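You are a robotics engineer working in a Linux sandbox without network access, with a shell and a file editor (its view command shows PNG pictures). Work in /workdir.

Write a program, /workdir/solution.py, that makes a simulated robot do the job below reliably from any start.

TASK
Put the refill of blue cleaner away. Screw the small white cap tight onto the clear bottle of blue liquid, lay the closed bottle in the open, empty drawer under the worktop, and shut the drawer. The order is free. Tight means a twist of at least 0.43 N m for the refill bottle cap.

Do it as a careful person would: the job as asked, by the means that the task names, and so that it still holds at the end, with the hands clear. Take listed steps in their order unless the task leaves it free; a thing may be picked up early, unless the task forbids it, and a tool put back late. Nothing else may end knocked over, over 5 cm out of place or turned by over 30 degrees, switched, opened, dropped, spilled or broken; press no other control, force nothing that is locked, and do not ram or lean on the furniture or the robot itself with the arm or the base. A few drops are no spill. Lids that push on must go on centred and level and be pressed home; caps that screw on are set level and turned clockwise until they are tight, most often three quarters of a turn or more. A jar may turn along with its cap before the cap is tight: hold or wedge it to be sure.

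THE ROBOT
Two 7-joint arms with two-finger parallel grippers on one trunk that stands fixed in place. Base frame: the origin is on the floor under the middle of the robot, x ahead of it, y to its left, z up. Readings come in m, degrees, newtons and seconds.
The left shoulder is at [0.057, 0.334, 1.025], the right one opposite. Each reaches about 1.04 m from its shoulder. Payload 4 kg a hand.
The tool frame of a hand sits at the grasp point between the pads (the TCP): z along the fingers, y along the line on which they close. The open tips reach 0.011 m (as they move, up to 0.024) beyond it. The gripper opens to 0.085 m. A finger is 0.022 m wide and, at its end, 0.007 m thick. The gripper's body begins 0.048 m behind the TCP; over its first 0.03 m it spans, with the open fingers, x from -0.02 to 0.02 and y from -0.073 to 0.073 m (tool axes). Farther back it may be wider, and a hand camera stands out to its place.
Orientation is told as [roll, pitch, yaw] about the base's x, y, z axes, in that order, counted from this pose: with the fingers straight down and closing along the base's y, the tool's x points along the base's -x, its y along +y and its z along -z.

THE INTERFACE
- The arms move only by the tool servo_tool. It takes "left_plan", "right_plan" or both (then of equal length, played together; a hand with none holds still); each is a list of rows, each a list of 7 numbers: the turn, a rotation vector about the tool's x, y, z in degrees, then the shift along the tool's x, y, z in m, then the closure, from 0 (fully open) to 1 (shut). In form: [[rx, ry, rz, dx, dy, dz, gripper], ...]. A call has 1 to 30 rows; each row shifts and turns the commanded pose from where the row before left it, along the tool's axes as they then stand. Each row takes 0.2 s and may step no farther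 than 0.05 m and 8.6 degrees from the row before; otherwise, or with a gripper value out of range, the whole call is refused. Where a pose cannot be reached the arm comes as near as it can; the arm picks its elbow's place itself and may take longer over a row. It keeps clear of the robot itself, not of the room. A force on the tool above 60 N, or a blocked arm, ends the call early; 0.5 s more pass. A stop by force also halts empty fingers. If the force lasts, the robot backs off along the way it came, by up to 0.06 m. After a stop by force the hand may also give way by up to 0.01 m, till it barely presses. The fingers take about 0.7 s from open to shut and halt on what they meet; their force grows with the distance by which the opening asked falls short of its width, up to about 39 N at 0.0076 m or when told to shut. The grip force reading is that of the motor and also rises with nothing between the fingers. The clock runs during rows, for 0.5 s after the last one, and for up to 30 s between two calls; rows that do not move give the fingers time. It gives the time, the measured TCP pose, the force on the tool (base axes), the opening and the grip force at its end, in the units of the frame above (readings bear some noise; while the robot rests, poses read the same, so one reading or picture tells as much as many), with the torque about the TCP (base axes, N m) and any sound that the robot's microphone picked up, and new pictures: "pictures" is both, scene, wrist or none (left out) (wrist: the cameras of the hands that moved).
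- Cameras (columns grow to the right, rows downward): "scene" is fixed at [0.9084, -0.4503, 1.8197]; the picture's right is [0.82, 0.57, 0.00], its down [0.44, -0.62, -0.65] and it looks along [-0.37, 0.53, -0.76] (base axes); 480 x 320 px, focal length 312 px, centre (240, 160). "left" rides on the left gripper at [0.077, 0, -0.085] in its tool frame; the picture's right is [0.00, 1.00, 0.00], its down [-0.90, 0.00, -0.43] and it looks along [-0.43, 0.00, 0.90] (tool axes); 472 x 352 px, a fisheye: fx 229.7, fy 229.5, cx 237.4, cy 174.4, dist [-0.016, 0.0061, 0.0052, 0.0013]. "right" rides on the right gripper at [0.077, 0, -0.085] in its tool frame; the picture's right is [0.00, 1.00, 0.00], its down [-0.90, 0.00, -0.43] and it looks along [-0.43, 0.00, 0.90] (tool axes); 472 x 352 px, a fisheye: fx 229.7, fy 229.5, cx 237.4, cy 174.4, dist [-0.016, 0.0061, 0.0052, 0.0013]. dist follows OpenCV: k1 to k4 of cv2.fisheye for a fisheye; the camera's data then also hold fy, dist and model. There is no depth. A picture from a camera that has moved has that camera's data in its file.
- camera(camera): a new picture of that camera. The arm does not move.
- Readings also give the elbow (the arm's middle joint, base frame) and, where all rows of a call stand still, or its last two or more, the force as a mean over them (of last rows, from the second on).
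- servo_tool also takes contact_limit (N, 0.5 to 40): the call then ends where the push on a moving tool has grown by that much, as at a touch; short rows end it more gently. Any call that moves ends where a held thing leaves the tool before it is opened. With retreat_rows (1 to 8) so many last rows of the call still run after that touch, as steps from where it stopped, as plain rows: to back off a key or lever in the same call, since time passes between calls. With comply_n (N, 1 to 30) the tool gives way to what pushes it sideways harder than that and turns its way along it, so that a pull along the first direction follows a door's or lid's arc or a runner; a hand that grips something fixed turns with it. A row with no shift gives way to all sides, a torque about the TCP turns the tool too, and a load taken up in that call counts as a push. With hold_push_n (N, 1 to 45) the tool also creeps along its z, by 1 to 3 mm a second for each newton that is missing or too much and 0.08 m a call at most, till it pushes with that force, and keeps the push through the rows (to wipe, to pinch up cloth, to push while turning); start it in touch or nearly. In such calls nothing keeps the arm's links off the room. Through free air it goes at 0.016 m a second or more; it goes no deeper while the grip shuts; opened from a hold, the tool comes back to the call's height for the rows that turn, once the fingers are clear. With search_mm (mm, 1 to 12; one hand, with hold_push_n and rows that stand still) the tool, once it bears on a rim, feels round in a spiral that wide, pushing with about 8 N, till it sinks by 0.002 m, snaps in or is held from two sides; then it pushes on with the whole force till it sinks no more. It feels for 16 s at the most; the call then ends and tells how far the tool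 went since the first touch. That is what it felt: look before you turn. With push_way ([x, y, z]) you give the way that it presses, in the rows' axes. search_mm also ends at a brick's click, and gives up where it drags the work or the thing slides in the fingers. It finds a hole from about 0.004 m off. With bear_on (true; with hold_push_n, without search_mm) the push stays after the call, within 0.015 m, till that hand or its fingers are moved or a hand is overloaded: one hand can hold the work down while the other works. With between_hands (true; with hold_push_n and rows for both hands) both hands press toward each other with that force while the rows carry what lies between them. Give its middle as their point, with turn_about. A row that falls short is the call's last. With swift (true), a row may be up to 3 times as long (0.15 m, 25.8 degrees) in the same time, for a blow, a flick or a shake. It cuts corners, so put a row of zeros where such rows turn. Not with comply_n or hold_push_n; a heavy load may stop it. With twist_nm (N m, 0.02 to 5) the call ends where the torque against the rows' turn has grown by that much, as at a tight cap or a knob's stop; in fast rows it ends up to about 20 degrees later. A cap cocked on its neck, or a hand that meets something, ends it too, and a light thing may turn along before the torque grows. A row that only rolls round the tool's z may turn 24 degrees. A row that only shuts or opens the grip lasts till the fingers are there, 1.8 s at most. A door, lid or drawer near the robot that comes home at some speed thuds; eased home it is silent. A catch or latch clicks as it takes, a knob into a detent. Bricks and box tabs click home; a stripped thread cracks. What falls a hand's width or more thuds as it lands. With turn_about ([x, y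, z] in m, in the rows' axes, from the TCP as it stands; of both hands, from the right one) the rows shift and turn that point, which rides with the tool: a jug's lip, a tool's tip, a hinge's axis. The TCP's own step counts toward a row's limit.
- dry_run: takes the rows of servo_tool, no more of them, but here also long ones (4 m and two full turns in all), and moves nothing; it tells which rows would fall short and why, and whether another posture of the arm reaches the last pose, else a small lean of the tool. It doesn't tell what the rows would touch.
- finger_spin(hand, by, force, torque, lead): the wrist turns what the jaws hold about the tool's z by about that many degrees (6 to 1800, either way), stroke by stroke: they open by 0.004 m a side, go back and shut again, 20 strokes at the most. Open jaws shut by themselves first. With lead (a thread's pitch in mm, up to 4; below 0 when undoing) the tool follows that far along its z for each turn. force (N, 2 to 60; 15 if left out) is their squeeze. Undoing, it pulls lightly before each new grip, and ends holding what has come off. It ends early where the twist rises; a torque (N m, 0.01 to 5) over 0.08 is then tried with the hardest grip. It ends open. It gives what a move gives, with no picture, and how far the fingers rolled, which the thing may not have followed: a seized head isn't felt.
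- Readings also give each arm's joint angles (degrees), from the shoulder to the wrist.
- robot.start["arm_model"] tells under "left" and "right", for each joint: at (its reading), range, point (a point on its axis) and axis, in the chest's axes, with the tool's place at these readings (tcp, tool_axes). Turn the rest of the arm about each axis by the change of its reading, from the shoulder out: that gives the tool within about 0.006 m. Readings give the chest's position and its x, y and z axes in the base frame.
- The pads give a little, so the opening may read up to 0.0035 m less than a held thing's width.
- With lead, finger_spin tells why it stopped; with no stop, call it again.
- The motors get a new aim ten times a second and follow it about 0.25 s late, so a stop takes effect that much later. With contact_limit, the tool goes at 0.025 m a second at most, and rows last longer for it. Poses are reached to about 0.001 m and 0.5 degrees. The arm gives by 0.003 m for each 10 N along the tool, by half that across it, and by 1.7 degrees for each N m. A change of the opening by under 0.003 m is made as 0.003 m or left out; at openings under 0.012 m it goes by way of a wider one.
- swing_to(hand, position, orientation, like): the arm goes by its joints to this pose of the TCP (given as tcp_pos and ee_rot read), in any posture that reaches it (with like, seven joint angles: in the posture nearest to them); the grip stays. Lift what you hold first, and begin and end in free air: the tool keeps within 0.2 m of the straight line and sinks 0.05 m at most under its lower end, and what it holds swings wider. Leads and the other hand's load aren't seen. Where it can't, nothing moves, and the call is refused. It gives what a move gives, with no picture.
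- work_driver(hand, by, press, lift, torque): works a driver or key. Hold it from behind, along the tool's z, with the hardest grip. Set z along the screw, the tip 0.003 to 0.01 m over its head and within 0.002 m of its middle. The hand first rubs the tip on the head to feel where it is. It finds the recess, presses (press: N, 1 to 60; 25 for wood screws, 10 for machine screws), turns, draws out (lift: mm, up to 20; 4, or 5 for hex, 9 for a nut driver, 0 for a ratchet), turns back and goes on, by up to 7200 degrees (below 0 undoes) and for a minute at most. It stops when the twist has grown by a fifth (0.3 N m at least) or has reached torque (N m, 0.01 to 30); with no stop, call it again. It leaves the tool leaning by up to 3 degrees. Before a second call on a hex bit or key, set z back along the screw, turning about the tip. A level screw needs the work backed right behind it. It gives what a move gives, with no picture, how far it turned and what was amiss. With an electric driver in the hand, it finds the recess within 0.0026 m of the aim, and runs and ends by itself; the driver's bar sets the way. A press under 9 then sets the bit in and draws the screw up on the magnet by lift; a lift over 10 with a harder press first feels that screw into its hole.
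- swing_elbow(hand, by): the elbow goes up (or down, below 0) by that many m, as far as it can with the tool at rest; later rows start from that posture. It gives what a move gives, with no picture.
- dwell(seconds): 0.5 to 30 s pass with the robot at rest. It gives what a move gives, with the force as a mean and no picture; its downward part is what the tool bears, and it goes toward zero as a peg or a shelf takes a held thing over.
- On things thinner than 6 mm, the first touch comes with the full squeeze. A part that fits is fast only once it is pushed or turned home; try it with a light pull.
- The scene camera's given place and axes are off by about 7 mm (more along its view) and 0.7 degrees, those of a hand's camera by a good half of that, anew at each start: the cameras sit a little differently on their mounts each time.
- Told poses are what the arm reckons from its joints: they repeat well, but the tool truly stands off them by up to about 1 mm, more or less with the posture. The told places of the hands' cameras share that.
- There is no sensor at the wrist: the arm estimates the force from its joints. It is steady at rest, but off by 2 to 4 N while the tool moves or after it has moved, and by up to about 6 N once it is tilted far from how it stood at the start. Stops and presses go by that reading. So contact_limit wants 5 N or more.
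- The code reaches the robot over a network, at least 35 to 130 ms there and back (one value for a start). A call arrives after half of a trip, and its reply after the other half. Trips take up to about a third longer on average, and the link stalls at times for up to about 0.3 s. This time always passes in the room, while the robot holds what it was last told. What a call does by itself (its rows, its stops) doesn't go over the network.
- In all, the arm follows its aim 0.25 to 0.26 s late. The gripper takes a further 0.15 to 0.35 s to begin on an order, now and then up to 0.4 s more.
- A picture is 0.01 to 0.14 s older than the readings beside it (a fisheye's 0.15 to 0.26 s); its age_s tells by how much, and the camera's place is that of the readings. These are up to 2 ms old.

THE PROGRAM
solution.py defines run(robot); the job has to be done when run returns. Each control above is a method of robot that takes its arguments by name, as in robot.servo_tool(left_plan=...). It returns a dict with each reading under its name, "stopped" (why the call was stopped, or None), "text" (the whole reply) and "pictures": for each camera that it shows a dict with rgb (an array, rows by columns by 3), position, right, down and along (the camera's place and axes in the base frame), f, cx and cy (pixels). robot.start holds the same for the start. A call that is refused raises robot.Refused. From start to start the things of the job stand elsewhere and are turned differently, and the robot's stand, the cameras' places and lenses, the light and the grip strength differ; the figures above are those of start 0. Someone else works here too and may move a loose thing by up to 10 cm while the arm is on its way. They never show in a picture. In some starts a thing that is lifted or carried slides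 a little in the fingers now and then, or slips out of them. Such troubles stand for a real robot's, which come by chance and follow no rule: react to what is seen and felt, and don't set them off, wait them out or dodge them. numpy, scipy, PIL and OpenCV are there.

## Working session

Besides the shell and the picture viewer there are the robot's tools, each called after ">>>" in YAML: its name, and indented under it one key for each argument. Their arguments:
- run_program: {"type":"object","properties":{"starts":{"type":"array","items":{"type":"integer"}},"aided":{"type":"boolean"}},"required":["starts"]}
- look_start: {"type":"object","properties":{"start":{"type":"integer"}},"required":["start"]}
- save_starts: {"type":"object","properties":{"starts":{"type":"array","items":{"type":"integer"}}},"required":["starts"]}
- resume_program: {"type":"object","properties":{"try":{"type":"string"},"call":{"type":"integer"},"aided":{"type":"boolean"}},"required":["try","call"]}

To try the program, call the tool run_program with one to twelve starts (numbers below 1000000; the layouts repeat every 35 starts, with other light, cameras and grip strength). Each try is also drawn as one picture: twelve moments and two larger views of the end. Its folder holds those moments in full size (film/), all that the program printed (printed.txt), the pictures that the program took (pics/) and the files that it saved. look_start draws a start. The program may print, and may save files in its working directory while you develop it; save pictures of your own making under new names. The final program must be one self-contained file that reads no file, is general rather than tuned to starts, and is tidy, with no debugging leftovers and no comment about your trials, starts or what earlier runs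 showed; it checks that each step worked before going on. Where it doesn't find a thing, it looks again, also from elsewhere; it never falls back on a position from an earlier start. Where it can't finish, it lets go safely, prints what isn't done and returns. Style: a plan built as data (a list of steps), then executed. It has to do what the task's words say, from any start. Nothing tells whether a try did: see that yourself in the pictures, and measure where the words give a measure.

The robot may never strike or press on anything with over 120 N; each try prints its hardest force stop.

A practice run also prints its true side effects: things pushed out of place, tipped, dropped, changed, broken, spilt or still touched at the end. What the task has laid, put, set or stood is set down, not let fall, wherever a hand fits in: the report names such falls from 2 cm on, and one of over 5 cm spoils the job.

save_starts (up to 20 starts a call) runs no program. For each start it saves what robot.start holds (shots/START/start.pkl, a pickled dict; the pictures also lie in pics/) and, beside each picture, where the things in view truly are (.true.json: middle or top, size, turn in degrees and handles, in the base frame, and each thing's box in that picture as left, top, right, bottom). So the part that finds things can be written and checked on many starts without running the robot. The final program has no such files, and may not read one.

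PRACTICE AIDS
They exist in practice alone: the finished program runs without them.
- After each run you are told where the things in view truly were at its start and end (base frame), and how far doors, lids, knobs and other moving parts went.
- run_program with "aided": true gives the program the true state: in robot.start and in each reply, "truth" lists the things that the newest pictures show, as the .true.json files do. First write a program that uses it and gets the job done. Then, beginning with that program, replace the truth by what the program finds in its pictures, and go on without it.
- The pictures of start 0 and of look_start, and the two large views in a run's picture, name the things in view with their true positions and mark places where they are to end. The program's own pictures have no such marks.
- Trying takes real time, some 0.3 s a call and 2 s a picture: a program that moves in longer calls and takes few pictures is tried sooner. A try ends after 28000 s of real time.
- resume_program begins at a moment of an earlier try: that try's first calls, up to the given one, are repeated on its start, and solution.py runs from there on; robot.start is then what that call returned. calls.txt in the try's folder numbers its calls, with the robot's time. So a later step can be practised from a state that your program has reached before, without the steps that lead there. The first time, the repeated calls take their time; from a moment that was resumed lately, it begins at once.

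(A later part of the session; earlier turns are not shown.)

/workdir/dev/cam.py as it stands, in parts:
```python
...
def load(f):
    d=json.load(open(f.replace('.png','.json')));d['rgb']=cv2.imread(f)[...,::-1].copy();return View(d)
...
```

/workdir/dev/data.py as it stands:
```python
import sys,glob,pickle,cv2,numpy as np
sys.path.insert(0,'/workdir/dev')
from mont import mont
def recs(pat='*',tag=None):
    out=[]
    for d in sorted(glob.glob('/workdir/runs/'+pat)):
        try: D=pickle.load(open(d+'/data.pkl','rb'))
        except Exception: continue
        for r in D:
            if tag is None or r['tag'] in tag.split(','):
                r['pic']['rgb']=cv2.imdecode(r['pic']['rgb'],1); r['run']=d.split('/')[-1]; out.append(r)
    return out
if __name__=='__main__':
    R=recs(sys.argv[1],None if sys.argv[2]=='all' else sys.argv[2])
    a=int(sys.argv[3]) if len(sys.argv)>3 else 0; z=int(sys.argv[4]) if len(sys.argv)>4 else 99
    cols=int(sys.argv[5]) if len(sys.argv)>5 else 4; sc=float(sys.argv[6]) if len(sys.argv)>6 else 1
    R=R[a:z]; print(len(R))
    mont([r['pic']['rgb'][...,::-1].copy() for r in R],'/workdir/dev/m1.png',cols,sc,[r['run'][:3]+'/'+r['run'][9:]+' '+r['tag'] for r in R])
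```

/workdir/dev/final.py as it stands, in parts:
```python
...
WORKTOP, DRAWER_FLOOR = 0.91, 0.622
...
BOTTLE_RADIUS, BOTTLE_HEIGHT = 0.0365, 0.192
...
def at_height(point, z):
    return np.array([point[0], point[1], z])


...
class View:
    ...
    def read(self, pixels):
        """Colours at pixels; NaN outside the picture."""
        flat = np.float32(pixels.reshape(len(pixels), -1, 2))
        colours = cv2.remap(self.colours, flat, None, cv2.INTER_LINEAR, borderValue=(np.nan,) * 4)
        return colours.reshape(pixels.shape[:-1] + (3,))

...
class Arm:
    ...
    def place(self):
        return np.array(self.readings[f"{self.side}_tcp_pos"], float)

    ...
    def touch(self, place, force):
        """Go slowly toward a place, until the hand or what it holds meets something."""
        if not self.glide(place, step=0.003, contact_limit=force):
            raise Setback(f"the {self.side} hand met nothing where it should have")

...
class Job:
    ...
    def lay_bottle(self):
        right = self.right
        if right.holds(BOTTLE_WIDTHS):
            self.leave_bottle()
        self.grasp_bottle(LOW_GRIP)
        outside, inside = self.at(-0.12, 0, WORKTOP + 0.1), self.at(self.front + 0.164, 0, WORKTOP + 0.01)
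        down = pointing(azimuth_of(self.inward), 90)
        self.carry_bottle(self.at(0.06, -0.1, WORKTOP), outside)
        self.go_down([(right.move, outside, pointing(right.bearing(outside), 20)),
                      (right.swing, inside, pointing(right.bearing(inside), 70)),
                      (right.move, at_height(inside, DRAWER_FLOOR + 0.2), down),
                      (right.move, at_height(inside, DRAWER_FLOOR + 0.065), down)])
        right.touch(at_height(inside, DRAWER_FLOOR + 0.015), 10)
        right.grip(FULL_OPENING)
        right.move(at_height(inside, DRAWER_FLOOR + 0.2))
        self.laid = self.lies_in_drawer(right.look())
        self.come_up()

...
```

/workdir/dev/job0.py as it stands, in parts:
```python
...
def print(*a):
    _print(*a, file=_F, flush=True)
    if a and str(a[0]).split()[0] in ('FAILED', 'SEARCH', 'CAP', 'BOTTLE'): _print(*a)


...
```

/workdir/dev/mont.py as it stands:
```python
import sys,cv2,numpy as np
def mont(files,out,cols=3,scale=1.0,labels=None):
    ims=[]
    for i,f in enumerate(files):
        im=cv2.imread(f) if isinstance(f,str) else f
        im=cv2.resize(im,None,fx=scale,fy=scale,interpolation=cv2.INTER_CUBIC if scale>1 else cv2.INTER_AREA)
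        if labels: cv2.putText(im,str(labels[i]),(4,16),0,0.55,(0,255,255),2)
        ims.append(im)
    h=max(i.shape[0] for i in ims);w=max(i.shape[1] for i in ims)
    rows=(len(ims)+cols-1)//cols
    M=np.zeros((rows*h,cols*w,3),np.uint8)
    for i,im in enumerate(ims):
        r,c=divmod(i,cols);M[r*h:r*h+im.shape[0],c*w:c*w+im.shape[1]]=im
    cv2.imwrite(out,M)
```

```bash
cd /workdir && for n in 246 248 253 254; do grep -A8 "== seat_cap" runs/043_start$n/details.txt | cut -c1-140; done; grep "find_cap merit 0.[12]" runs/04[034]*/details.txt runs/039*/details.txt | cut -c1-100; python dev/data.py 043_start285 'left:<module>/take_cap' 0 6 3 1
```

```text
== seat_cap attempt 0
  #56 81s servo left  [603.0, 198.0, 1149.0] w 38.8 F [0.0, -1.0, -1.0] Tz -0.03 g 29.1 j7 129.3 
FOUND held_cap/fit_cap merit 0.63 [604.0, 199.0, 1125.0] 
  #58 82s servo left  [601.0, 199.0, 1134.0] w 38.8 F [-0.0, -0.0, -1.0] Tz -0.18 g 29.5 j7 129.1 
  #59 84s servo left {'contact_limit': 6} [602.0, 199.0, 1126.0] w 38.8 F [-2.0, -1.0, 0.0] Tz -0.16 g 29.1 j7 129.0 {'stopped': "stopped in
FOUND held_cap/fit_cap merit 0.65 [603.0, 199.0, 1101.0] 
  #61 89s servo left {'search_mm': 7} [600.0, 198.0, 1116.0] w 38.8 F [-1.0, -1.0, -0.0] Tz -0.06 g 29.7 j7 128.7 {'stopped': 'stopped in ro
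FOUND held_cap/fit_cap merit 0.64 [601.0, 198.0, 1091.0] 
  #63 90s servo left  [600.0, 198.0, 1116.0] w 60.0 F [-1.0, -1.0, -1.0] Tz -0.04 g 0.0 j7 128.7 
== seat_cap attempt 0
  #57 87s servo left  [608.0, 247.0, 1149.0] w 38.4 F [0.0, -1.0, -1.0] Tz -0.05 g 30.8 j7 149.5 
FOUND held_cap/fit_cap merit 0.66 [610.0, 247.0, 1123.0] 
  #59 88s servo left  [607.0, 245.0, 1136.0] w 38.4 F [-1.0, -1.0, 1.0] Tz 0.11 g 30.6 j7 149.2 
  #60 90s servo left {'contact_limit': 6} [607.0, 245.0, 1127.0] w 38.4 F [-0.0, -1.0, 1.0] Tz -0.09 g 30.3 j7 149.0 {'stopped': "stopped in
FOUND held_cap/fit_cap merit 0.67 [608.0, 245.0, 1102.0] 
  #62 95s servo left {'search_mm': 7} [610.0, 246.0, 1117.0] w 38.4 F [-1.0, -1.0, 1.0] Tz -0.02 g 30.3 j7 149.5 {'stopped': 'stopped in row
FOUND held_cap/fit_cap merit 0.66 [611.0, 247.0, 1091.0] 
  #64 97s servo left  [610.0, 246.0, 1117.0] w 60.4 F [-0.0, -1.0, 0.0] Tz -0.04 g 0.0 j7 149.5 
== seat_cap attempt 0
  #56 80s servo left  [598.0, 190.0, 1150.0] w 38.8 F [-1.0, 1.0, 1.0] Tz 0.11 g 32.7 j7 129.0 
FOUND held_cap/fit_cap merit 0.63 [596.0, 189.0, 1127.0] 
  #58 82s servo left  [601.0, 191.0, 1132.0] w 38.8 F [-1.0, 0.0, 1.0] Tz 0.04 g 32.2 j7 129.1 
  #59 83s servo left {'contact_limit': 6} [600.0, 191.0, 1127.0] w 38.8 F [-1.0, 1.0, 2.0] Tz 0.02 g 31.4 j7 129.0 {'stopped': "stopped in r
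FOUND held_cap/fit_cap merit 0.68 [600.0, 192.0, 1101.0] 
  #61 91s servo left {'search_mm': 7} [596.0, 188.0, 1117.0] w 38.8 F [-0.0, 0.0, 1.0] Tz 0.03 g 32.1 j7 128.4 {'stopped': 'stopped in row 3
FOUND held_cap/fit_cap merit 0.69 [596.0, 188.0, 1092.0] 
  #63 92s servo left  [596.0, 188.0, 1117.0] w 60.0 F [-0.0, 0.0, 0.0] Tz 0.02 g 0.0 j7 128.4 
== seat_cap attempt 0
  #56 88s servo left  [609.0, 248.0, 1150.0] w 38.9 F [-1.0, -1.0, -2.0] Tz 0.04 g 29.5 j7 157.7 
FOUND held_cap/fit_cap merit 0.63 [610.0, 247.0, 1123.0] 
  #58 89s servo left  [609.0, 249.0, 1136.0] w 38.9 F [-2.0, -1.0, 0.0] Tz 0.09 g 29.7 j7 157.6 
  #59 91s servo left {'contact_limit': 6} [609.0, 249.0, 1129.0] w 38.9 F [-1.0, 0.0, -0.0] Tz 0.07 g 29.9 j7 157.4 {'stopped': "stopped in 
FOUND held_cap/fit_cap merit 0.59 [609.0, 249.0, 1102.0] 
  #61 96s servo left {'search_mm': 7} [607.0, 249.0, 1120.0] w 38.9 F [-0.0, -2.0, -1.0] Tz 0.02 g 29.6 j7 157.1 {'stopped': 'stopped in row
FOUND held_cap/fit_cap merit 0.63 [609.0, 249.0, 1092.0] 
  #63 97s servo left  [607.0, 249.0, 1120.0] w 60.0 F [1.0, -2.0, -1.0] Tz 0.05 g 0.0 j7 157.1 
runs/040_start228/details.txt:FOUND take_cap/find_cap merit 0.26 [694.0, 114.0, 910.0] err [1.3, 0.6
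runs/043_start251/details.txt:FOUND take_cap/find_cap merit 0.21 [632.0, 244.0, 910.0] 
runs/043_start285/details.txt:MISSED take_cap/find_cap merit 0.12 [672.0, 133.0, 910.0] 
runs/044_start258/details.txt:FOUND take_cap/find_cap merit 0.28 [586.0, 133.0, 910.0] 
runs/044_start258/details.txt:FOUND take_cap/find_cap merit 0.19 [586.0, 133.0, 910.0] 
runs/039_start218/details.txt:FOUND take_cap/find_cap merit 0.29 [596.0, 144.0, 910.0] err [0.5, -0.
6
```

View /workdir/dev/m1.png

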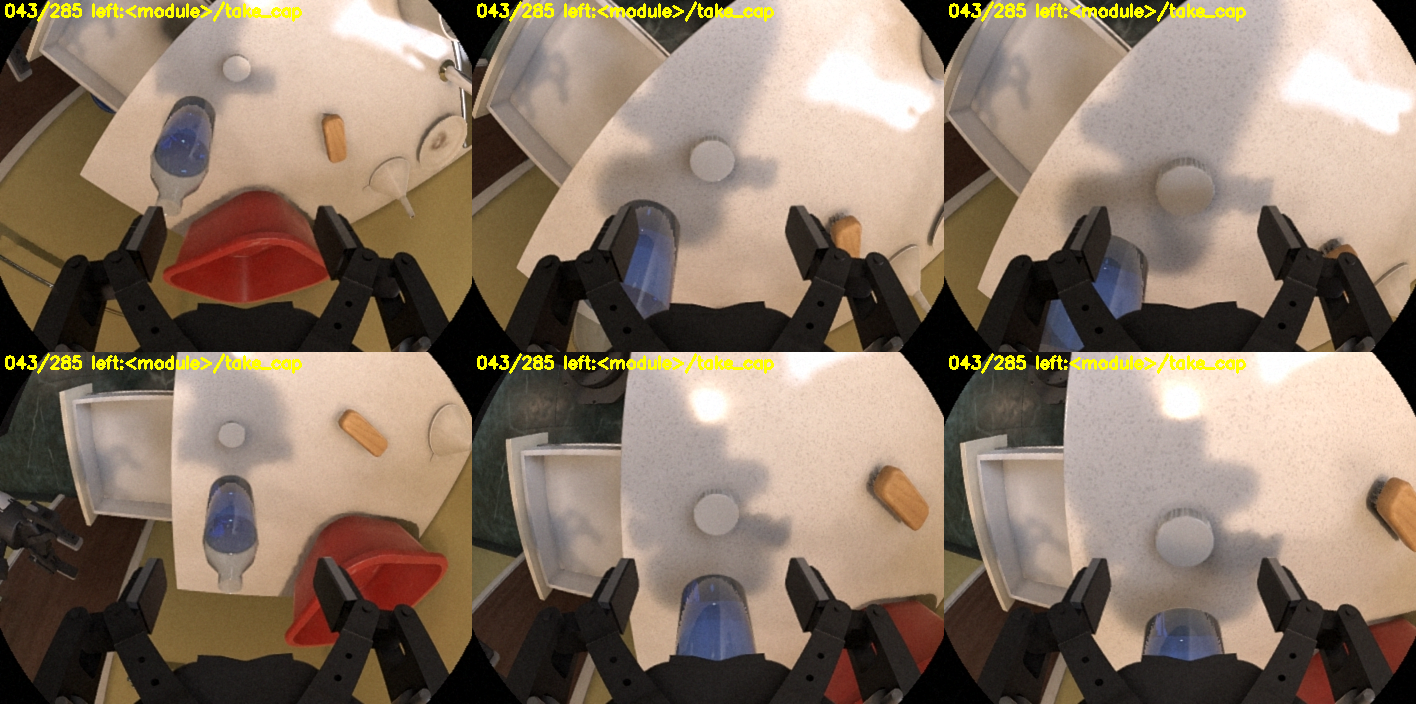

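```bash
cd /workdir && python - <<'E'
import glob,pickle,re,numpy as np
E=[]
for d in sorted(glob.glob('runs/039*')+glob.glob('runs/04[012]*')):
    L=open(d+'/details.txt').read().split('\n')
    i=[k for k,l in enumerate(L) if l.startswith('== seat_cap')][0]
    tcp=np.array(eval(re.search(r'(\[.*?\]) w',L[i-1])[1]))
    ce=np.array(eval(re.search(r'err (\[.*?\])',L[i+2])[1]))
    D=pickle.load(open(d+'/data.pkl','rb'))
    r=[r for r in D if 'seat_cap' in r['tag']][0]
    b=np.array(r['T']['refill bottle']['centre'])*1000
    e=tcp-b; e=np.array([e[0]+e[1],e[0]-e[1]])/2**.5
    E.append([*e,*ce[:2],*(e-ce[:2])]); print(d[5:],np.round(E[-1],1),'search' if any('search_mm' in l for l in L) else '')
print(np.round(np.mean(E,0),1),np.round(np.std(E,0),1))
E
```

```text
039_start210 [ 1.4  0.   1.4 -0.8  0.   0.8] 
039_start211 [ 0.7 -2.1  1.   0.4 -0.3 -2.5] 
039_start212 [-0.7  0.7  0.8  0.4 -1.5  0.3] 
039_start213 [-0.7 -2.1  0.6  0.5 -1.3 -2.6] 
039_start214 [ 0.7  0.7 -1.7 -1.7  2.4  2.4] search
039_start216 [ 0.   0.   0.3 -0.1 -0.3  0.1] 
039_start217 [-0.7 -0.7 -1.1  0.4  0.4 -1.1] 
039_start218 [ 0.7  0.7  0.8 -0.5 -0.1  1.2] 
039_start219 [ 0.7  0.7  2.1  0.8 -1.4 -0.1] 
039_start250 [ 0.7  0.7  1.4  1.7 -0.7 -1. ] 
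040_start220 [ 0.  -1.4  1.   0.2 -1.  -1.6] 
040_start221 [ 0.   0.   2.3  0.1 -2.3 -0.1] 
040_start222 [ 0.7  0.7  2.1 -0.1 -1.4  0.8] 
040_start223 [ 0.7  2.1  1.8 -0.8 -1.1  2.9] 
040_start224 [0.7 0.7 0.2 0.7 0.5 0. ] 
040_start225 [-1.4  0.   1.  -0.3 -2.4  0.3] 
040_start226 [ 0.7  0.7  1.1 -0.  -0.4  0.7] 
040_start227 [ 0.7  0.7  1.6  1.4 -0.9 -0.7] 
040_start228 [2.1 0.7 0.8 0.3 1.3 0.4] 
040_start229 [ 0.7 -0.7  1.9 -0.6 -1.2 -0.1] 
041_start217 [ 0.  -1.4  1.2  0.5 -1.2 -1.9] 
041_start221 [ 0.   0.   1.7  0.5 -1.7 -0.5] 
041_start226 [ 1.4  0.   1.3  0.3  0.1 -0.3] 
042_start213 [-1.4 -1.4  1.4  0.1 -2.8 -1.5] 
042_start222 [-1.4  0.   2.  -0.4 -3.4  0.4] 
042_start224 [-0.7 -0.7  0.1  0.2 -0.8 -0.9] 
[ 0.2 -0.1  1.   0.1 -0.8 -0.2] [0.9 1.  0.9 0.7 1.2 1.3]
```

```bash
cd /workdir && python - <<'E'
import glob,re,numpy as np
for d in sorted(glob.glob('runs/018*')+glob.glob('runs/032*')+glob.glob('runs/039*')+glob.glob('runs/04[034]*')):
    try: L=open(d+'/details.txt').read().split('\n')
    except: continue
    o=[]
    for i,l in enumerate(L):
        if "servo right {'contact_limit': 6}" in l: o.append('stand %d'%eval(re.search(r'(\[.*?\]) w',l)[1])[2])
        if "servo right {'contact_limit': 10}" in l: o.append('lay %d w%s'%(eval(re.search(r'(\[.*?\]) w',l)[1])[2],re.search(r' w (\S+)',l)[1]))
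        if l.startswith('== seat_cap') and 'held_cap' in L[i+2]:
            a=np.array(eval(re.search(r'(\[.*?\]) w',L[i+1])[1])); b=np.array(eval(re.search(r'(\[.*?\])',L[i+2])[1])); o.append('cap %s'%(b-a).astype(int).tolist())
    print(d[5:],*o)
E
```

```text
018_start42 stand 1018 cap [0, 0, -27] lay 657 w60.3
018_start46 stand 1018 cap [3, 1, -27] lay 658 w58.7
018_start47 stand 1018 cap [-2, -1, -26] lay 658 w60.1
018_start48 cap [0, 2, -26] lay 657 w60.4
018_start49
018_start50 stand 1024 cap [2, 0, -20] lay 658 w60.0
018_start51 stand 1018 cap [1, 0, -23] lay 660 w60.8
018_start52 stand 1025 cap [0, 0, -27] lay 665 w60.5
018_start54 stand 1017 cap [2, 1, -28] lay 660 w60.4
018_start77 stand 1017 stand 1017 cap [1, 1, -27] lay 658 w60.4
032_start49
032_start50 stand 1024 cap [2, 1, -17] lay 660 w60.4
032_start70
032_start75 stand 1018 cap [0, 0, -24] lay 660 w60.0
032_start81 stand 1018 cap [0, 1, -26] lay 658 w55.9
032_start82 stand 1025 cap [1, 1, -22] lay 656 w60.8
032_start84 stand 1018 cap [2, 2, -25] lay 658 w59.7
032_start87 stand 1016 cap [2, 0, -27] lay 657 w60.1
039_start210 stand 1018 cap [0, 1, -27] lay 658 w60.0
039_start211 stand 1019 cap [1, 1, -27] lay 658 w60.5
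039_start212 stand 1018 cap [1, 0, -26] lay 657 w59.7
039_start213 stand 1018 cap [0, 0, -26] lay 658 w59.3
039_start214 stand 1018 cap [-2, 0, -24] lay 659 w59.7
039_start216 stand 1018 cap [-1, 0, -27] lay 658 w59.9
039_start217 stand 1017 cap [2, -1, -24] lay 658 w60.5
039_start218 stand 1018 cap [0, 1, -25] lay 657 w60.1
039_start219 stand 1025 cap [5, 2, -28] lay 659 w60.5
039_start250 stand 1018 cap [1, 0, -27] lay 657 w59.7
040_start220 stand 1018 cap [2, 1, -26] lay 656 w60.4
040_start221 stand 1024 cap [2, 2, -23] lay 658 w60.0
040_start222 stand 1018 cap [1, 2, -25] lay 664 w58.8
040_start223 cap [1, 0, -29] lay 657 w60.1
040_start224 stand 1018 cap [1, 1, -27] lay 677 w59.7
040_start225 stand 1018 cap [-2, 0, -26] lay 658 w59.6
040_start226 stand 1018 cap [1, 1, -26] lay 659 w60.3
040_start227 stand 1018 cap [2, 1, -26] lay 655 w59.9
040_start228 stand 1022 cap [-1, -1, -24] lay 685 w60.5
040_start229 stand 1022 cap [1, 1, -27] lay 661 w59.9
043_start245 stand 1018 cap [1, 1, -26] lay 657 w58.8
043_start246 stand 1018 cap [1, 1, -24] lay 656 w60.4
043_start247 stand 1018 cap [0, -1, -27] lay 659 w60.0
043_start248 stand 1018 cap [2, 0, -26] lay 657 w60.0
043_start249 stand 1017 cap [3, 1, -27] lay 659 w60.3
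043_start251 stand 1022 cap [-1, 1, -23] lay 659 w60.5
043_start252 stand 1018 cap [1, 1, -24] lay 664 w60.0
043_start253 stand 1019 cap [-2, -1, -23] lay 665 w60.0
043_start254 stand 1018 cap [1, -1, -27] lay 658 w60.0
043_start285 stand 1019 cap [-1, 1, -21] lay 658 w60.5
044_start255 stand 1018 cap [2, 1, -26] lay 658 w59.6
044_start256 stand 1018 cap [1, 2, -27] lay 658 w59.5
044_start257 stand 1023 cap [0, -1, -24] lay 656 w59.9
044_start258 cap [-1, 2, -28] lay 656 w60.7
044_start259 stand 1017 cap [-1, -1, -20] lay 658 w60.5
044_start260 stand 1017 cap [0, 0, -24] lay 659 w59.9
044_start261 stand 1017 cap [1, 1, -25] lay 658 w60.0
044_start262 stand 1025 cap [0, 0, -24] lay 659 w60.8
044_start263 stand 1017 cap [2, 1, -18] lay 664 w59.8
044_start264 stand 1020 cap [2, 1, -23] lay 658 w60.1
```

```bash
cd /workdir && for n in 040_start228 040_start224 044_start263; do grep -B9 -A3 "servo right {'contact_limit': 10}" runs/$n/details.txt | cut -c1-150; echo; done; python dev/data.py '040_start22[48]' 'right:<module>/lay_bottle' 0 6 3 1; ls runs/040_start228/film; cat runs/040_start228/calls.txt | sed -n 100,112p
```

```text
  #94 167s servo right  [598.0, 192.0, 978.0] w 85.1 F [-4.0, -1.0, 2.0] Tz -0.35 g 0.1 j7 6.9 
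  #95 169s servo right  [599.0, 192.0, 979.0] w 60.5 F [-4.0, -0.0, 3.0] Tz -0.38 g 26.1 j7 6.9 
  #96 170s servo right  [599.0, 192.0, 998.0] w 60.5 F [-4.0, 1.0, -3.0] Tz -0.67 g 26.7 j7 6.9 
  #97 173s servo right  [702.0, 61.0, 998.0] w 60.5 F [-4.0, -1.0, -2.0] Tz -0.24 g 26.2 j7 4.1 
  #98 176s servo right  [645.0, -137.0, 998.0] w 60.5 F [-4.0, -2.0, -3.0] Tz 0.0 g 26.4 j7 0.9 
  #99 178s servo right  [645.0, -136.0, 1010.0] w 60.5 F [-6.0, 1.0, -2.0] Tz -0.26 g 24.5 j7 1.0 
  #100 183s swing right  [589.0, -193.0, 920.0] w 60.5 F [-1.0, -0.0, -5.0] Tz -0.06 g 24.5 j7 1.3 
  #101 185s servo right  [589.0, -192.0, 822.0] w 60.5 F [1.0, -1.0, -4.0] Tz 0.16 g 24.5 j7 25.8 
  #102 187s servo right  [588.0, -193.0, 687.0] w 60.5 F [1.0, -2.0, -3.0] Tz 0.16 g 25.2 j7 25.0 
  #103 188s servo right {'contact_limit': 10} [589.0, -193.0, 685.0] w 60.5 F [1.0, -1.0, -5.0] Tz 0.04 g 25.1 j7 24.9 {'stopped': "stopped in row 4 (
  #104 190s servo right  [588.0, -193.0, 685.0] w 85.1 F [0.0, 1.0, -1.0] Tz 0.08 g 0.0 j7 25.0 
  #105 191s servo right  [588.0, -193.0, 824.0] w 85.1 F [-0.0, 2.0, -0.0] Tz 0.02 g 0.0 j7 25.9 
  #107 192s servo right  [590.0, -191.0, 820.0] w 85.1 F [0.0, 2.0, 1.0] Tz 0.07 g 0.1 j7 25.5 

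  #88 165s servo right  [600.0, 189.0, 978.0] w 85.3 F [-2.0, -0.0, -2.0] Tz 0.08 g 0.0 j7 7.3 
  #89 167s servo right  [600.0, 189.0, 979.0] w 59.1 F [-1.0, -0.0, -0.0] Tz -0.01 g 44.0 j7 7.5 
  #90 169s servo right  [600.0, 189.0, 997.0] w 64.0 F [-1.0, 1.0, -7.0] Tz -0.12 g 21.2 j7 7.5 
  #91 171s servo right  [702.0, 56.0, 999.0] w 59.7 F [-1.0, 0.0, -7.0] Tz 0.05 g 40.1 j7 4.3 
  #92 174s servo right  [645.0, -142.0, 999.0] w 59.7 F [1.0, 4.0, -7.0] Tz -0.28 g 40.1 j7 1.4 
  #93 176s servo right  [646.0, -142.0, 1009.0] w 59.7 F [-1.0, 2.0, -7.0] Tz -0.21 g 39.5 j7 1.1 
  #94 181s swing right  [592.0, -197.0, 920.0] w 59.7 F [1.0, 0.0, -7.0] Tz 0.08 g 39.6 j7 0.6 
  #95 183s servo right  [591.0, -196.0, 822.0] w 59.7 F [-0.0, -1.0, -4.0] Tz -0.02 g 39.5 j7 26.2 
  #96 185s servo right  [592.0, -197.0, 687.0] w 59.7 F [-0.0, -1.0, -6.0] Tz 0.01 g 39.9 j7 24.5 
  #97 187s servo right {'contact_limit': 10} [592.0, -196.0, 677.0] w 59.7 F [0.0, 0.0, -5.0] Tz -0.06 g 40.3 j7 24.2 {'stopped': "stopped in row 7 (r
  #98 188s servo right  [591.0, -196.0, 678.0] w 85.3 F [-0.0, -0.0, -0.0] Tz -0.05 g 0.0 j7 24.5 
  #99 190s servo right  [591.0, -197.0, 822.0] w 85.3 F [0.0, 0.0, -2.0] Tz -0.12 g 0.0 j7 25.6 
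  #101 190s servo right  [591.0, -196.0, 822.0] w 85.3 F [0.0, -0.0, -2.0] Tz -0.04 g 0.0 j7 26.5 

  #91 174s servo right  [599.0, 197.0, 979.0] w 84.7 F [1.0, -1.0, -1.0] Tz 0.32 g 0.1 j7 7.3 
  #92 177s servo right  [599.0, 198.0, 980.0] w 59.8 F [2.0, -1.0, 2.0] Tz 0.39 g 33.4 j7 7.4 
  #93 178s servo right  [599.0, 197.0, 998.0] w 59.8 F [2.0, -1.0, -6.0] Tz 0.35 g 33.4 j7 7.4 
  #94 180s servo right  [706.0, 62.0, 1001.0] w 59.8 F [0.0, 1.0, -6.0] Tz 0.08 g 33.0 j7 4.1 
  #95 183s servo right  [646.0, -136.0, 999.0] w 59.8 F [2.0, -1.0, -6.0] Tz 0.32 g 33.3 j7 1.2 
  #96 185s servo right  [647.0, -136.0, 1010.0] w 59.8 F [-0.0, -2.0, -5.0] Tz 0.33 g 33.5 j7 1.4 
  #97 190s swing right  [584.0, -198.0, 920.0] w 59.8 F [2.0, 0.0, -5.0] Tz 0.16 g 33.1 j7 1.1 
  #98 192s servo right  [585.0, -198.0, 822.0] w 59.8 F [1.0, 0.0, -5.0] Tz 0.04 g 33.4 j7 26.0 
  #99 194s servo right  [585.0, -198.0, 687.0] w 59.8 F [3.0, 1.0, -3.0] Tz 0.05 g 33.9 j7 24.8 
  #100 197s servo right {'contact_limit': 10} [585.0, -198.0, 664.0] w 59.8 F [1.0, 2.0, -4.0] Tz 0.19 g 34.0 j7 24.7 {'stopped': "stopped in row 11 (
  #101 198s servo right  [585.0, -198.0, 665.0] w 85.1 F [2.0, -1.0, 0.0] Tz 0.14 g 0.0 j7 24.8 
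  #102 200s servo right  [584.0, -198.0, 821.0] w 85.1 F [3.0, 2.0, -0.0] Tz 0.07 g 0.1 j7 25.8 
  #104 201s servo right  [585.0, -199.0, 823.0] w 85.1 F [1.0, 1.0, -1.0] Tz 0.02 g 0.2 j7 25.8 

2
00_0s.png
01_26s.png
02_37s.png
03_41s.png
04_52s.png
05_67s.png
06_78s.png
07_90s.png
08_149s.png
09_170s.png
10_195s.png
11_232s.png
100 182.7 s swing_to
101 185.2 s servo_tool
102 186.9 s servo_tool
103 188.3 s servo_tool
104 189.5 s servo_tool
105 191.2 s servo_tool
106 191.2 s camera
107 192.0 s servo_tool
108 194.5 s servo_tool
109 199.2 s swing_to
110 201.0 s servo_tool
111 203.9 s servo_tool
112 205.9 s servo_tool
```

```bash
cd /workdir && grep "servo right {'contact_limit': 10}" runs/040_start228/details.txt runs/040_start224/details.txt runs/040_start221/details.txt| cut -c1-420; python - <<'E'
import pickle
for n in ('040_start228','040_start224','040_start221'):
    D=pickle.load(open(f'/workdir/runs/{n}/data.pkl','rb')); r=D[-1]; print(r['tag'],r['place'],r['T']['refill bottle'])
E
```

```text
runs/040_start228/details.txt:  #103 188s servo right {'contact_limit': 10} [589.0, -193.0, 685.0] w 60.5 F [1.0, -1.0, -5.0] Tz 0.04 g 25.1 j7 24.9 {'stopped': "stopped in row 4 (right hand): the force on the tool changed by as much as was asked; the commanded pose now lies on the row's line, as far along as the tool got"}
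runs/040_start224/details.txt:  #97 187s servo right {'contact_limit': 10} [592.0, -196.0, 677.0] w 59.7 F [0.0, 0.0, -5.0] Tz -0.06 g 40.3 j7 24.2 {'stopped': "stopped in row 7 (right hand): the force on the tool changed by as much as was asked; the commanded pose now lies on the row's line, as far along as the tool got"}
runs/040_start221/details.txt:  #104 187s servo right {'contact_limit': 10} [556.0, -153.0, 658.0] w 60.0 F [-1.0, 2.0, -5.0] Tz 0.01 g 28.7 j7 19.8 {'stopped': "stopped in row 13 (right hand): the force on the tool changed by as much as was asked; the commanded pose now lies on the row's line, as far along as the tool got"}
right:<module>/lay_bottle [ 0.5881 -0.193   0.8236] {'name': 'refill bottle', 'centre': [0.609, -0.182, 0.658], 'size': [0.074, 0.072, 0.192], 'yaw': 134.0, 'tilt': 90, 'foot_top_z': [0.614, 0.702]}
right:<module>/lay_bottle [ 0.5913 -0.1971  0.822 ] {'name': 'refill bottle', 'centre': [0.602, -0.174, 0.658], 'size': [0.074, 0.072, 0.192], 'yaw': -46.0, 'tilt': 90, 'foot_top_z': [0.614, 0.702]}
right:<module>/lay_bottle [ 0.5558 -0.1532  0.8222] {'name': 'refill bottle', 'centre': [0.569, -0.127, 0.658], 'size': [0.074, 0.072, 0.192], 'yaw': -44.0, 'tilt': 90, 'foot_top_z': [0.614, 0.702]}
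```

View /workdir/dev/m1.png

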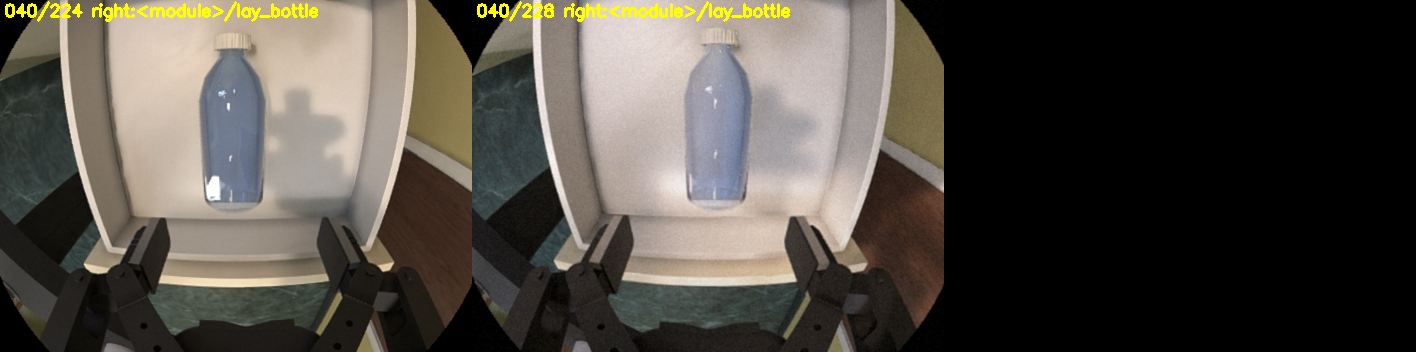

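```bash
cd /workdir && python - <<'E'
p='dev/final.py'
s=open(p).read()
def rep(a,b,n=1):
    global s
    assert s.count(a)==n,(a,s.count(a))
    s=s.replace(a,b)
rep('''                      (right.move, at_height(inside, DRAWER_FLOOR + 0.065), down)])
        right.touch(at_height(inside, DRAWER_FLOOR + 0.015), 10)
''','''                      (right.move, at_height(inside, DRAWER_FLOOR + 0.1), down)])
        for force in (10, 15, 20):      # a bottle that has tipped in the fingers meets the floor early
            right.touch(at_height(inside, DRAWER_FLOOR + 0.015), force)
            if right.place[2] < DRAWER_FLOOR + BOTTLE_RADIUS + 0.01:
                break
''')
open(p,'w').write(s)
E
cat dev/final.py dev/shim.py > solution.py; python -c "import ast;ast.parse(open('solution.py').read())"
```

```text
(no output)
```

>>> run_program:
  starts: [228,224,263,222]
  aided: true

```text
start 228: the program ran to its end; ended at 237 s after 118 calls; force stops 0; side effects: none; picture: runs/045_start228/film.png
truly, at the start (base frame, m): refill bottle middle [0.934, -0.065, 1.006], turned 22.0 degrees; second sink unit drawer inside top [0.669, -0.116, 0.622], turned -45.0 degrees; second sink unit drawer middle [0.623, -0.162, 0.643], slid to 0.4 (shut 0.0, open 0.475); refill bottle cap middle [0.693, 0.113, 0.918], turned 45.0 degrees; tea mug middle [0.501, 0.387, 0.957], turned -125.0 degrees
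truly, at the end (base frame, m): refill bottle middle [0.884, 0.117, 0.658], turned -44.0 degrees; second sink unit drawer middle [0.906, 0.121, 0.643], slid to -0.0 (shut 0.0, open 0.475); tea mug middle [0.501, 0.387, 0.957], turned -125.0 degrees; soap pump middle [0.578, 0.551, 1.045], slid to -0.0 (shut 0.0, open 0.013); nail brush middle [0.798, 0.288, 0.927], turned 25.0 degrees
truly, parts that move: second sink unit drawer slides from 0 (shut) to 475 (open) mm: 400 at the start, -0 to 400 on the way, -0 at the end; soap pump slides from 0 (shut) to 13 (open) mm: -0 at the start, -0 to -0 on the way, -0 at the end; top sink unit drawer slides from 0 (shut) to 475 (open) mm: 0 at the start, 0 to 0 on the way, 0 at the end; third sink unit drawer slides from 0 (shut) to 475 (open) mm: 0 at the start, 0 to 0 on the way, 0 at the end
The bottle is capped and lies in the shut drawer.

start 224: the program ran to its end; ended at 236 s after 113 calls; force stops 0; side effects: none; picture: runs/045_start224/film.png
truly, at the start (base frame, m): refill bottle middle [0.738, 0.032, 1.006], turned -130.0 degrees; second sink unit drawer inside top [0.669, -0.116, 0.622], turned -45.0 degrees; second sink unit drawer middle [0.623, -0.162, 0.643], slid to 0.4 (shut 0.0, open 0.475); tea mug middle [0.501, 0.387, 0.957], turned -125.0 degrees; refill bottle cap middle [0.653, 0.201, 0.918], turned 45.0 degrees
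truly, at the end (base frame, m): refill bottle middle [0.892, 0.112, 0.658], turned -45.0 degrees; second sink unit drawer middle [0.906, 0.121, 0.643], slid to -0.0 (shut 0.0, open 0.475); tea mug middle [0.501, 0.387, 0.957], turned -125.0 degrees; soap pump middle [0.578, 0.551, 1.045], slid to -0.0 (shut 0.0, open 0.013); nail brush middle [0.758, 0.376, 0.927], turned 25.0 degrees
truly, parts that move: second sink unit drawer slides from 0 (shut) to 475 (open) mm: 400 at the start, -0 to 400 on the way, -0 at the end; soap pump slides from 0 (shut) to 13 (open) mm: -0 at the start, -0 to -0 on the way, -0 at the end; top sink unit drawer slides from 0 (shut) to 475 (open) mm: 0 at the start, 0 to 0 on the way, 0 at the end; third sink unit drawer slides from 0 (shut) to 475 (open) mm: 0 at the start, 0 to 0 on the way, 0 at the end
The bottle is capped and lies in the shut drawer.

start 263: the program ran to its end; ended at 242 s after 114 calls; force stops 0; side effects: none; picture: runs/045_start263/film.png
truly, at the start (base frame, m): refill bottle middle [0.934, -0.065, 1.006], turned 22.0 degrees; second sink unit drawer inside top [0.669, -0.116, 0.622], turned -45.0 degrees; second sink unit drawer middle [0.623, -0.162, 0.643], slid to 0.4 (shut 0.0, open 0.475); tea mug middle [0.501, 0.387, 0.957], turned -125.0 degrees; refill bottle cap middle [0.693, 0.113, 0.918], turned 45.0 degrees
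truly, at the end (base frame, m): refill bottle middle [0.881, 0.11, 0.658], turned -44.0 degrees; second sink unit drawer middle [0.906, 0.121, 0.643], slid to -0.0 (shut 0.0, open 0.475); tea mug middle [0.501, 0.387, 0.957], turned -125.0 degrees; soap pump middle [0.578, 0.551, 1.045], slid to -0.0 (shut 0.0, open 0.013); nail brush middle [0.798, 0.288, 0.927], turned 25.0 degrees
truly, parts that move: second sink unit drawer slides from 0 (shut) to 475 (open) mm: 400 at the start, -0 to 400 on the way, -0 at the end; soap pump slides from 0 (shut) to 13 (open) mm: -0 at the start, -0 to -0 on the way, -0 at the end; top sink unit drawer slides from 0 (shut) to 475 (open) mm: 0 at the start, 0 to 0 on the way, 0 at the end; third sink unit drawer slides from 0 (shut) to 475 (open) mm: 0 at the start, 0 to 0 on the way, 0 at the end
The bottle is capped and lies in the shut drawer.

start 222: the program ran to its end; ended at 244 s after 113 calls; force stops 0; side effects: none; picture: runs/045_start222/film.png
truly, at the start (base frame, m): refill bottle middle [0.684, 0.083, 1.006], turned -147.0 degrees; second sink unit drawer inside top [0.634, -0.081, 0.622], turned -45.0 degrees; second sink unit drawer middle [0.588, -0.127, 0.643], slid to 0.4 (shut 0.0, open 0.475); refill bottle cap middle [0.539, 0.157, 0.918], turned 45.0 degrees; tea mug middle [0.465, 0.423, 0.957], turned -125.0 degrees
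truly, at the end (base frame, m): refill bottle middle [0.849, 0.147, 0.658], turned 135.0 degrees; second sink unit drawer middle [0.87, 0.156, 0.643], slid to -0.0 (shut 0.0, open 0.475); tea mug middle [0.465, 0.423, 0.957], turned -125.0 degrees; soap pump middle [0.543, 0.586, 1.045], slid to -0.0 (shut 0.0, open 0.013); nail brush middle [0.644, 0.332, 0.927], turned 25.0 degrees
truly, parts that move: second sink unit drawer slides from 0 (shut) to 475 (open) mm: 400 at the start, -0 to 400 on the way, -0 at the end; top sink unit drawer slides from 0 (shut) to 475 (open) mm: 0 at the start, 0 to 0 on the way, 0 at the end; soap pump slides from 0 (shut) to 13 (open) mm: -0 at the start, -0 to -0 on the way, -0 at the end; third sink unit drawer slides from 0 (shut) to 475 (open) mm: 0 at the start, 0 to 0 on the way, 0 at the end
The bottle is capped and lies in the shut drawer.
```

```bash
cd /workdir && for d in runs/045*; do echo $d; grep -B2 -A3 "servo right {'contact_limit': 10}" $d/details.txt | cut -c1-150; done
```

```text
runs/045_start222
  #97 193s servo right  [553.0, -161.0, 821.0] w 58.4 F [-1.0, -2.0, -4.0] Tz 0.25 g 40.5 j7 20.7 
  #98 195s servo right  [552.0, -160.0, 722.0] w 58.4 F [0.0, -2.0, -4.0] Tz 0.21 g 40.6 j7 19.5 
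  #99 200s servo right {'contact_limit': 10} [553.0, -161.0, 657.0] w 58.4 F [-0.0, -1.0, -3.0] Tz 0.11 g 40.0 j7 19.1 {'stopped': "stopped in row 25 
  #100 202s servo right  [552.0, -160.0, 658.0] w 85.1 F [-1.0, -0.0, 1.0] Tz 0.03 g 1.4 j7 19.1 
  #101 203s servo right  [553.0, -162.0, 821.0] w 84.7 F [-0.0, -2.0, 0.0] Tz 0.01 g 0.1 j7 20.4 
  #103 204s servo right  [554.0, -162.0, 821.0] w 84.7 F [2.0, -1.0, -1.0] Tz 0.04 g 0.0 j7 20.9 
runs/045_start224
  #97 185s servo right  [596.0, -193.0, 822.0] w 59.1 F [0.0, -1.0, -5.0] Tz 0.12 g 42.6 j7 26.2 
  #98 187s servo right  [598.0, -193.0, 722.0] w 59.1 F [1.0, 0.0, -4.0] Tz -0.06 g 43.2 j7 25.2 
  #99 192s servo right {'contact_limit': 10} [598.0, -193.0, 662.0] w 59.1 F [2.0, -1.0, -2.0] Tz 0.15 g 42.5 j7 24.7 {'stopped': "stopped in row 24 (
  #100 194s servo right  [597.0, -192.0, 662.0] w 85.3 F [0.0, 0.0, -0.0] Tz 0.07 g 1.1 j7 24.8 
  #101 195s servo right  [597.0, -194.0, 822.0] w 84.8 F [-0.0, -1.0, -2.0] Tz -0.1 g 0.1 j7 25.8 
  #103 196s servo right  [596.0, -192.0, 822.0] w 84.8 F [-0.0, -1.0, -2.0] Tz -0.06 g 0.0 j7 25.7 
runs/045_start228
  #102 187s servo right  [589.0, -193.0, 822.0] w 60.5 F [2.0, -1.0, -4.0] Tz 0.09 g 26.1 j7 24.7 
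  #103 188s servo right  [590.0, -192.0, 723.0] w 60.5 F [0.0, 0.0, -4.0] Tz 0.03 g 26.5 j7 24.2 
  #104 194s servo right {'contact_limit': 10} [589.0, -192.0, 658.0] w 60.5 F [0.0, 1.0, -2.0] Tz 0.21 g 26.0 j7 23.7 {'stopped': "stopped in row 24 (
  #105 195s servo right  [589.0, -191.0, 658.0] w 85.1 F [-0.0, 2.0, 1.0] Tz 0.2 g 0.9 j7 23.7 
  #106 197s servo right  [589.0, -194.0, 821.0] w 84.8 F [-1.0, -0.0, -2.0] Tz -0.01 g 0.0 j7 25.2 
  #108 198s servo right  [589.0, -192.0, 822.0] w 84.8 F [-1.0, 0.0, -0.0] Tz 0.06 g 0.0 j7 24.8 
runs/045_start263
  #98 190s servo right  [585.0, -197.0, 821.0] w 59.5 F [2.0, 1.0, -6.0] Tz 0.07 g 32.7 j7 25.5 
  #99 192s servo right  [585.0, -198.0, 722.0] w 59.5 F [2.0, 1.0, -6.0] Tz 0.14 g 31.9 j7 25.0 
  #100 198s servo right {'contact_limit': 10} [585.0, -198.0, 657.0] w 59.8 F [3.0, 0.0, -3.0] Tz 0.12 g 33.0 j7 24.6 {'stopped': "stopped in row 26 (
  #101 199s servo right  [584.0, -198.0, 658.0] w 85.1 F [0.0, 1.0, 1.0] Tz 0.08 g 0.2 j7 24.6 
  #102 201s servo right  [586.0, -198.0, 822.0] w 85.1 F [1.0, 1.0, -1.0] Tz 0.06 g 0.0 j7 25.7 
  #104 202s servo right  [585.0, -197.0, 821.0] w 85.1 F [1.0, -0.0, -0.0] Tz -0.01 g 0.0 j7 25.1 
```

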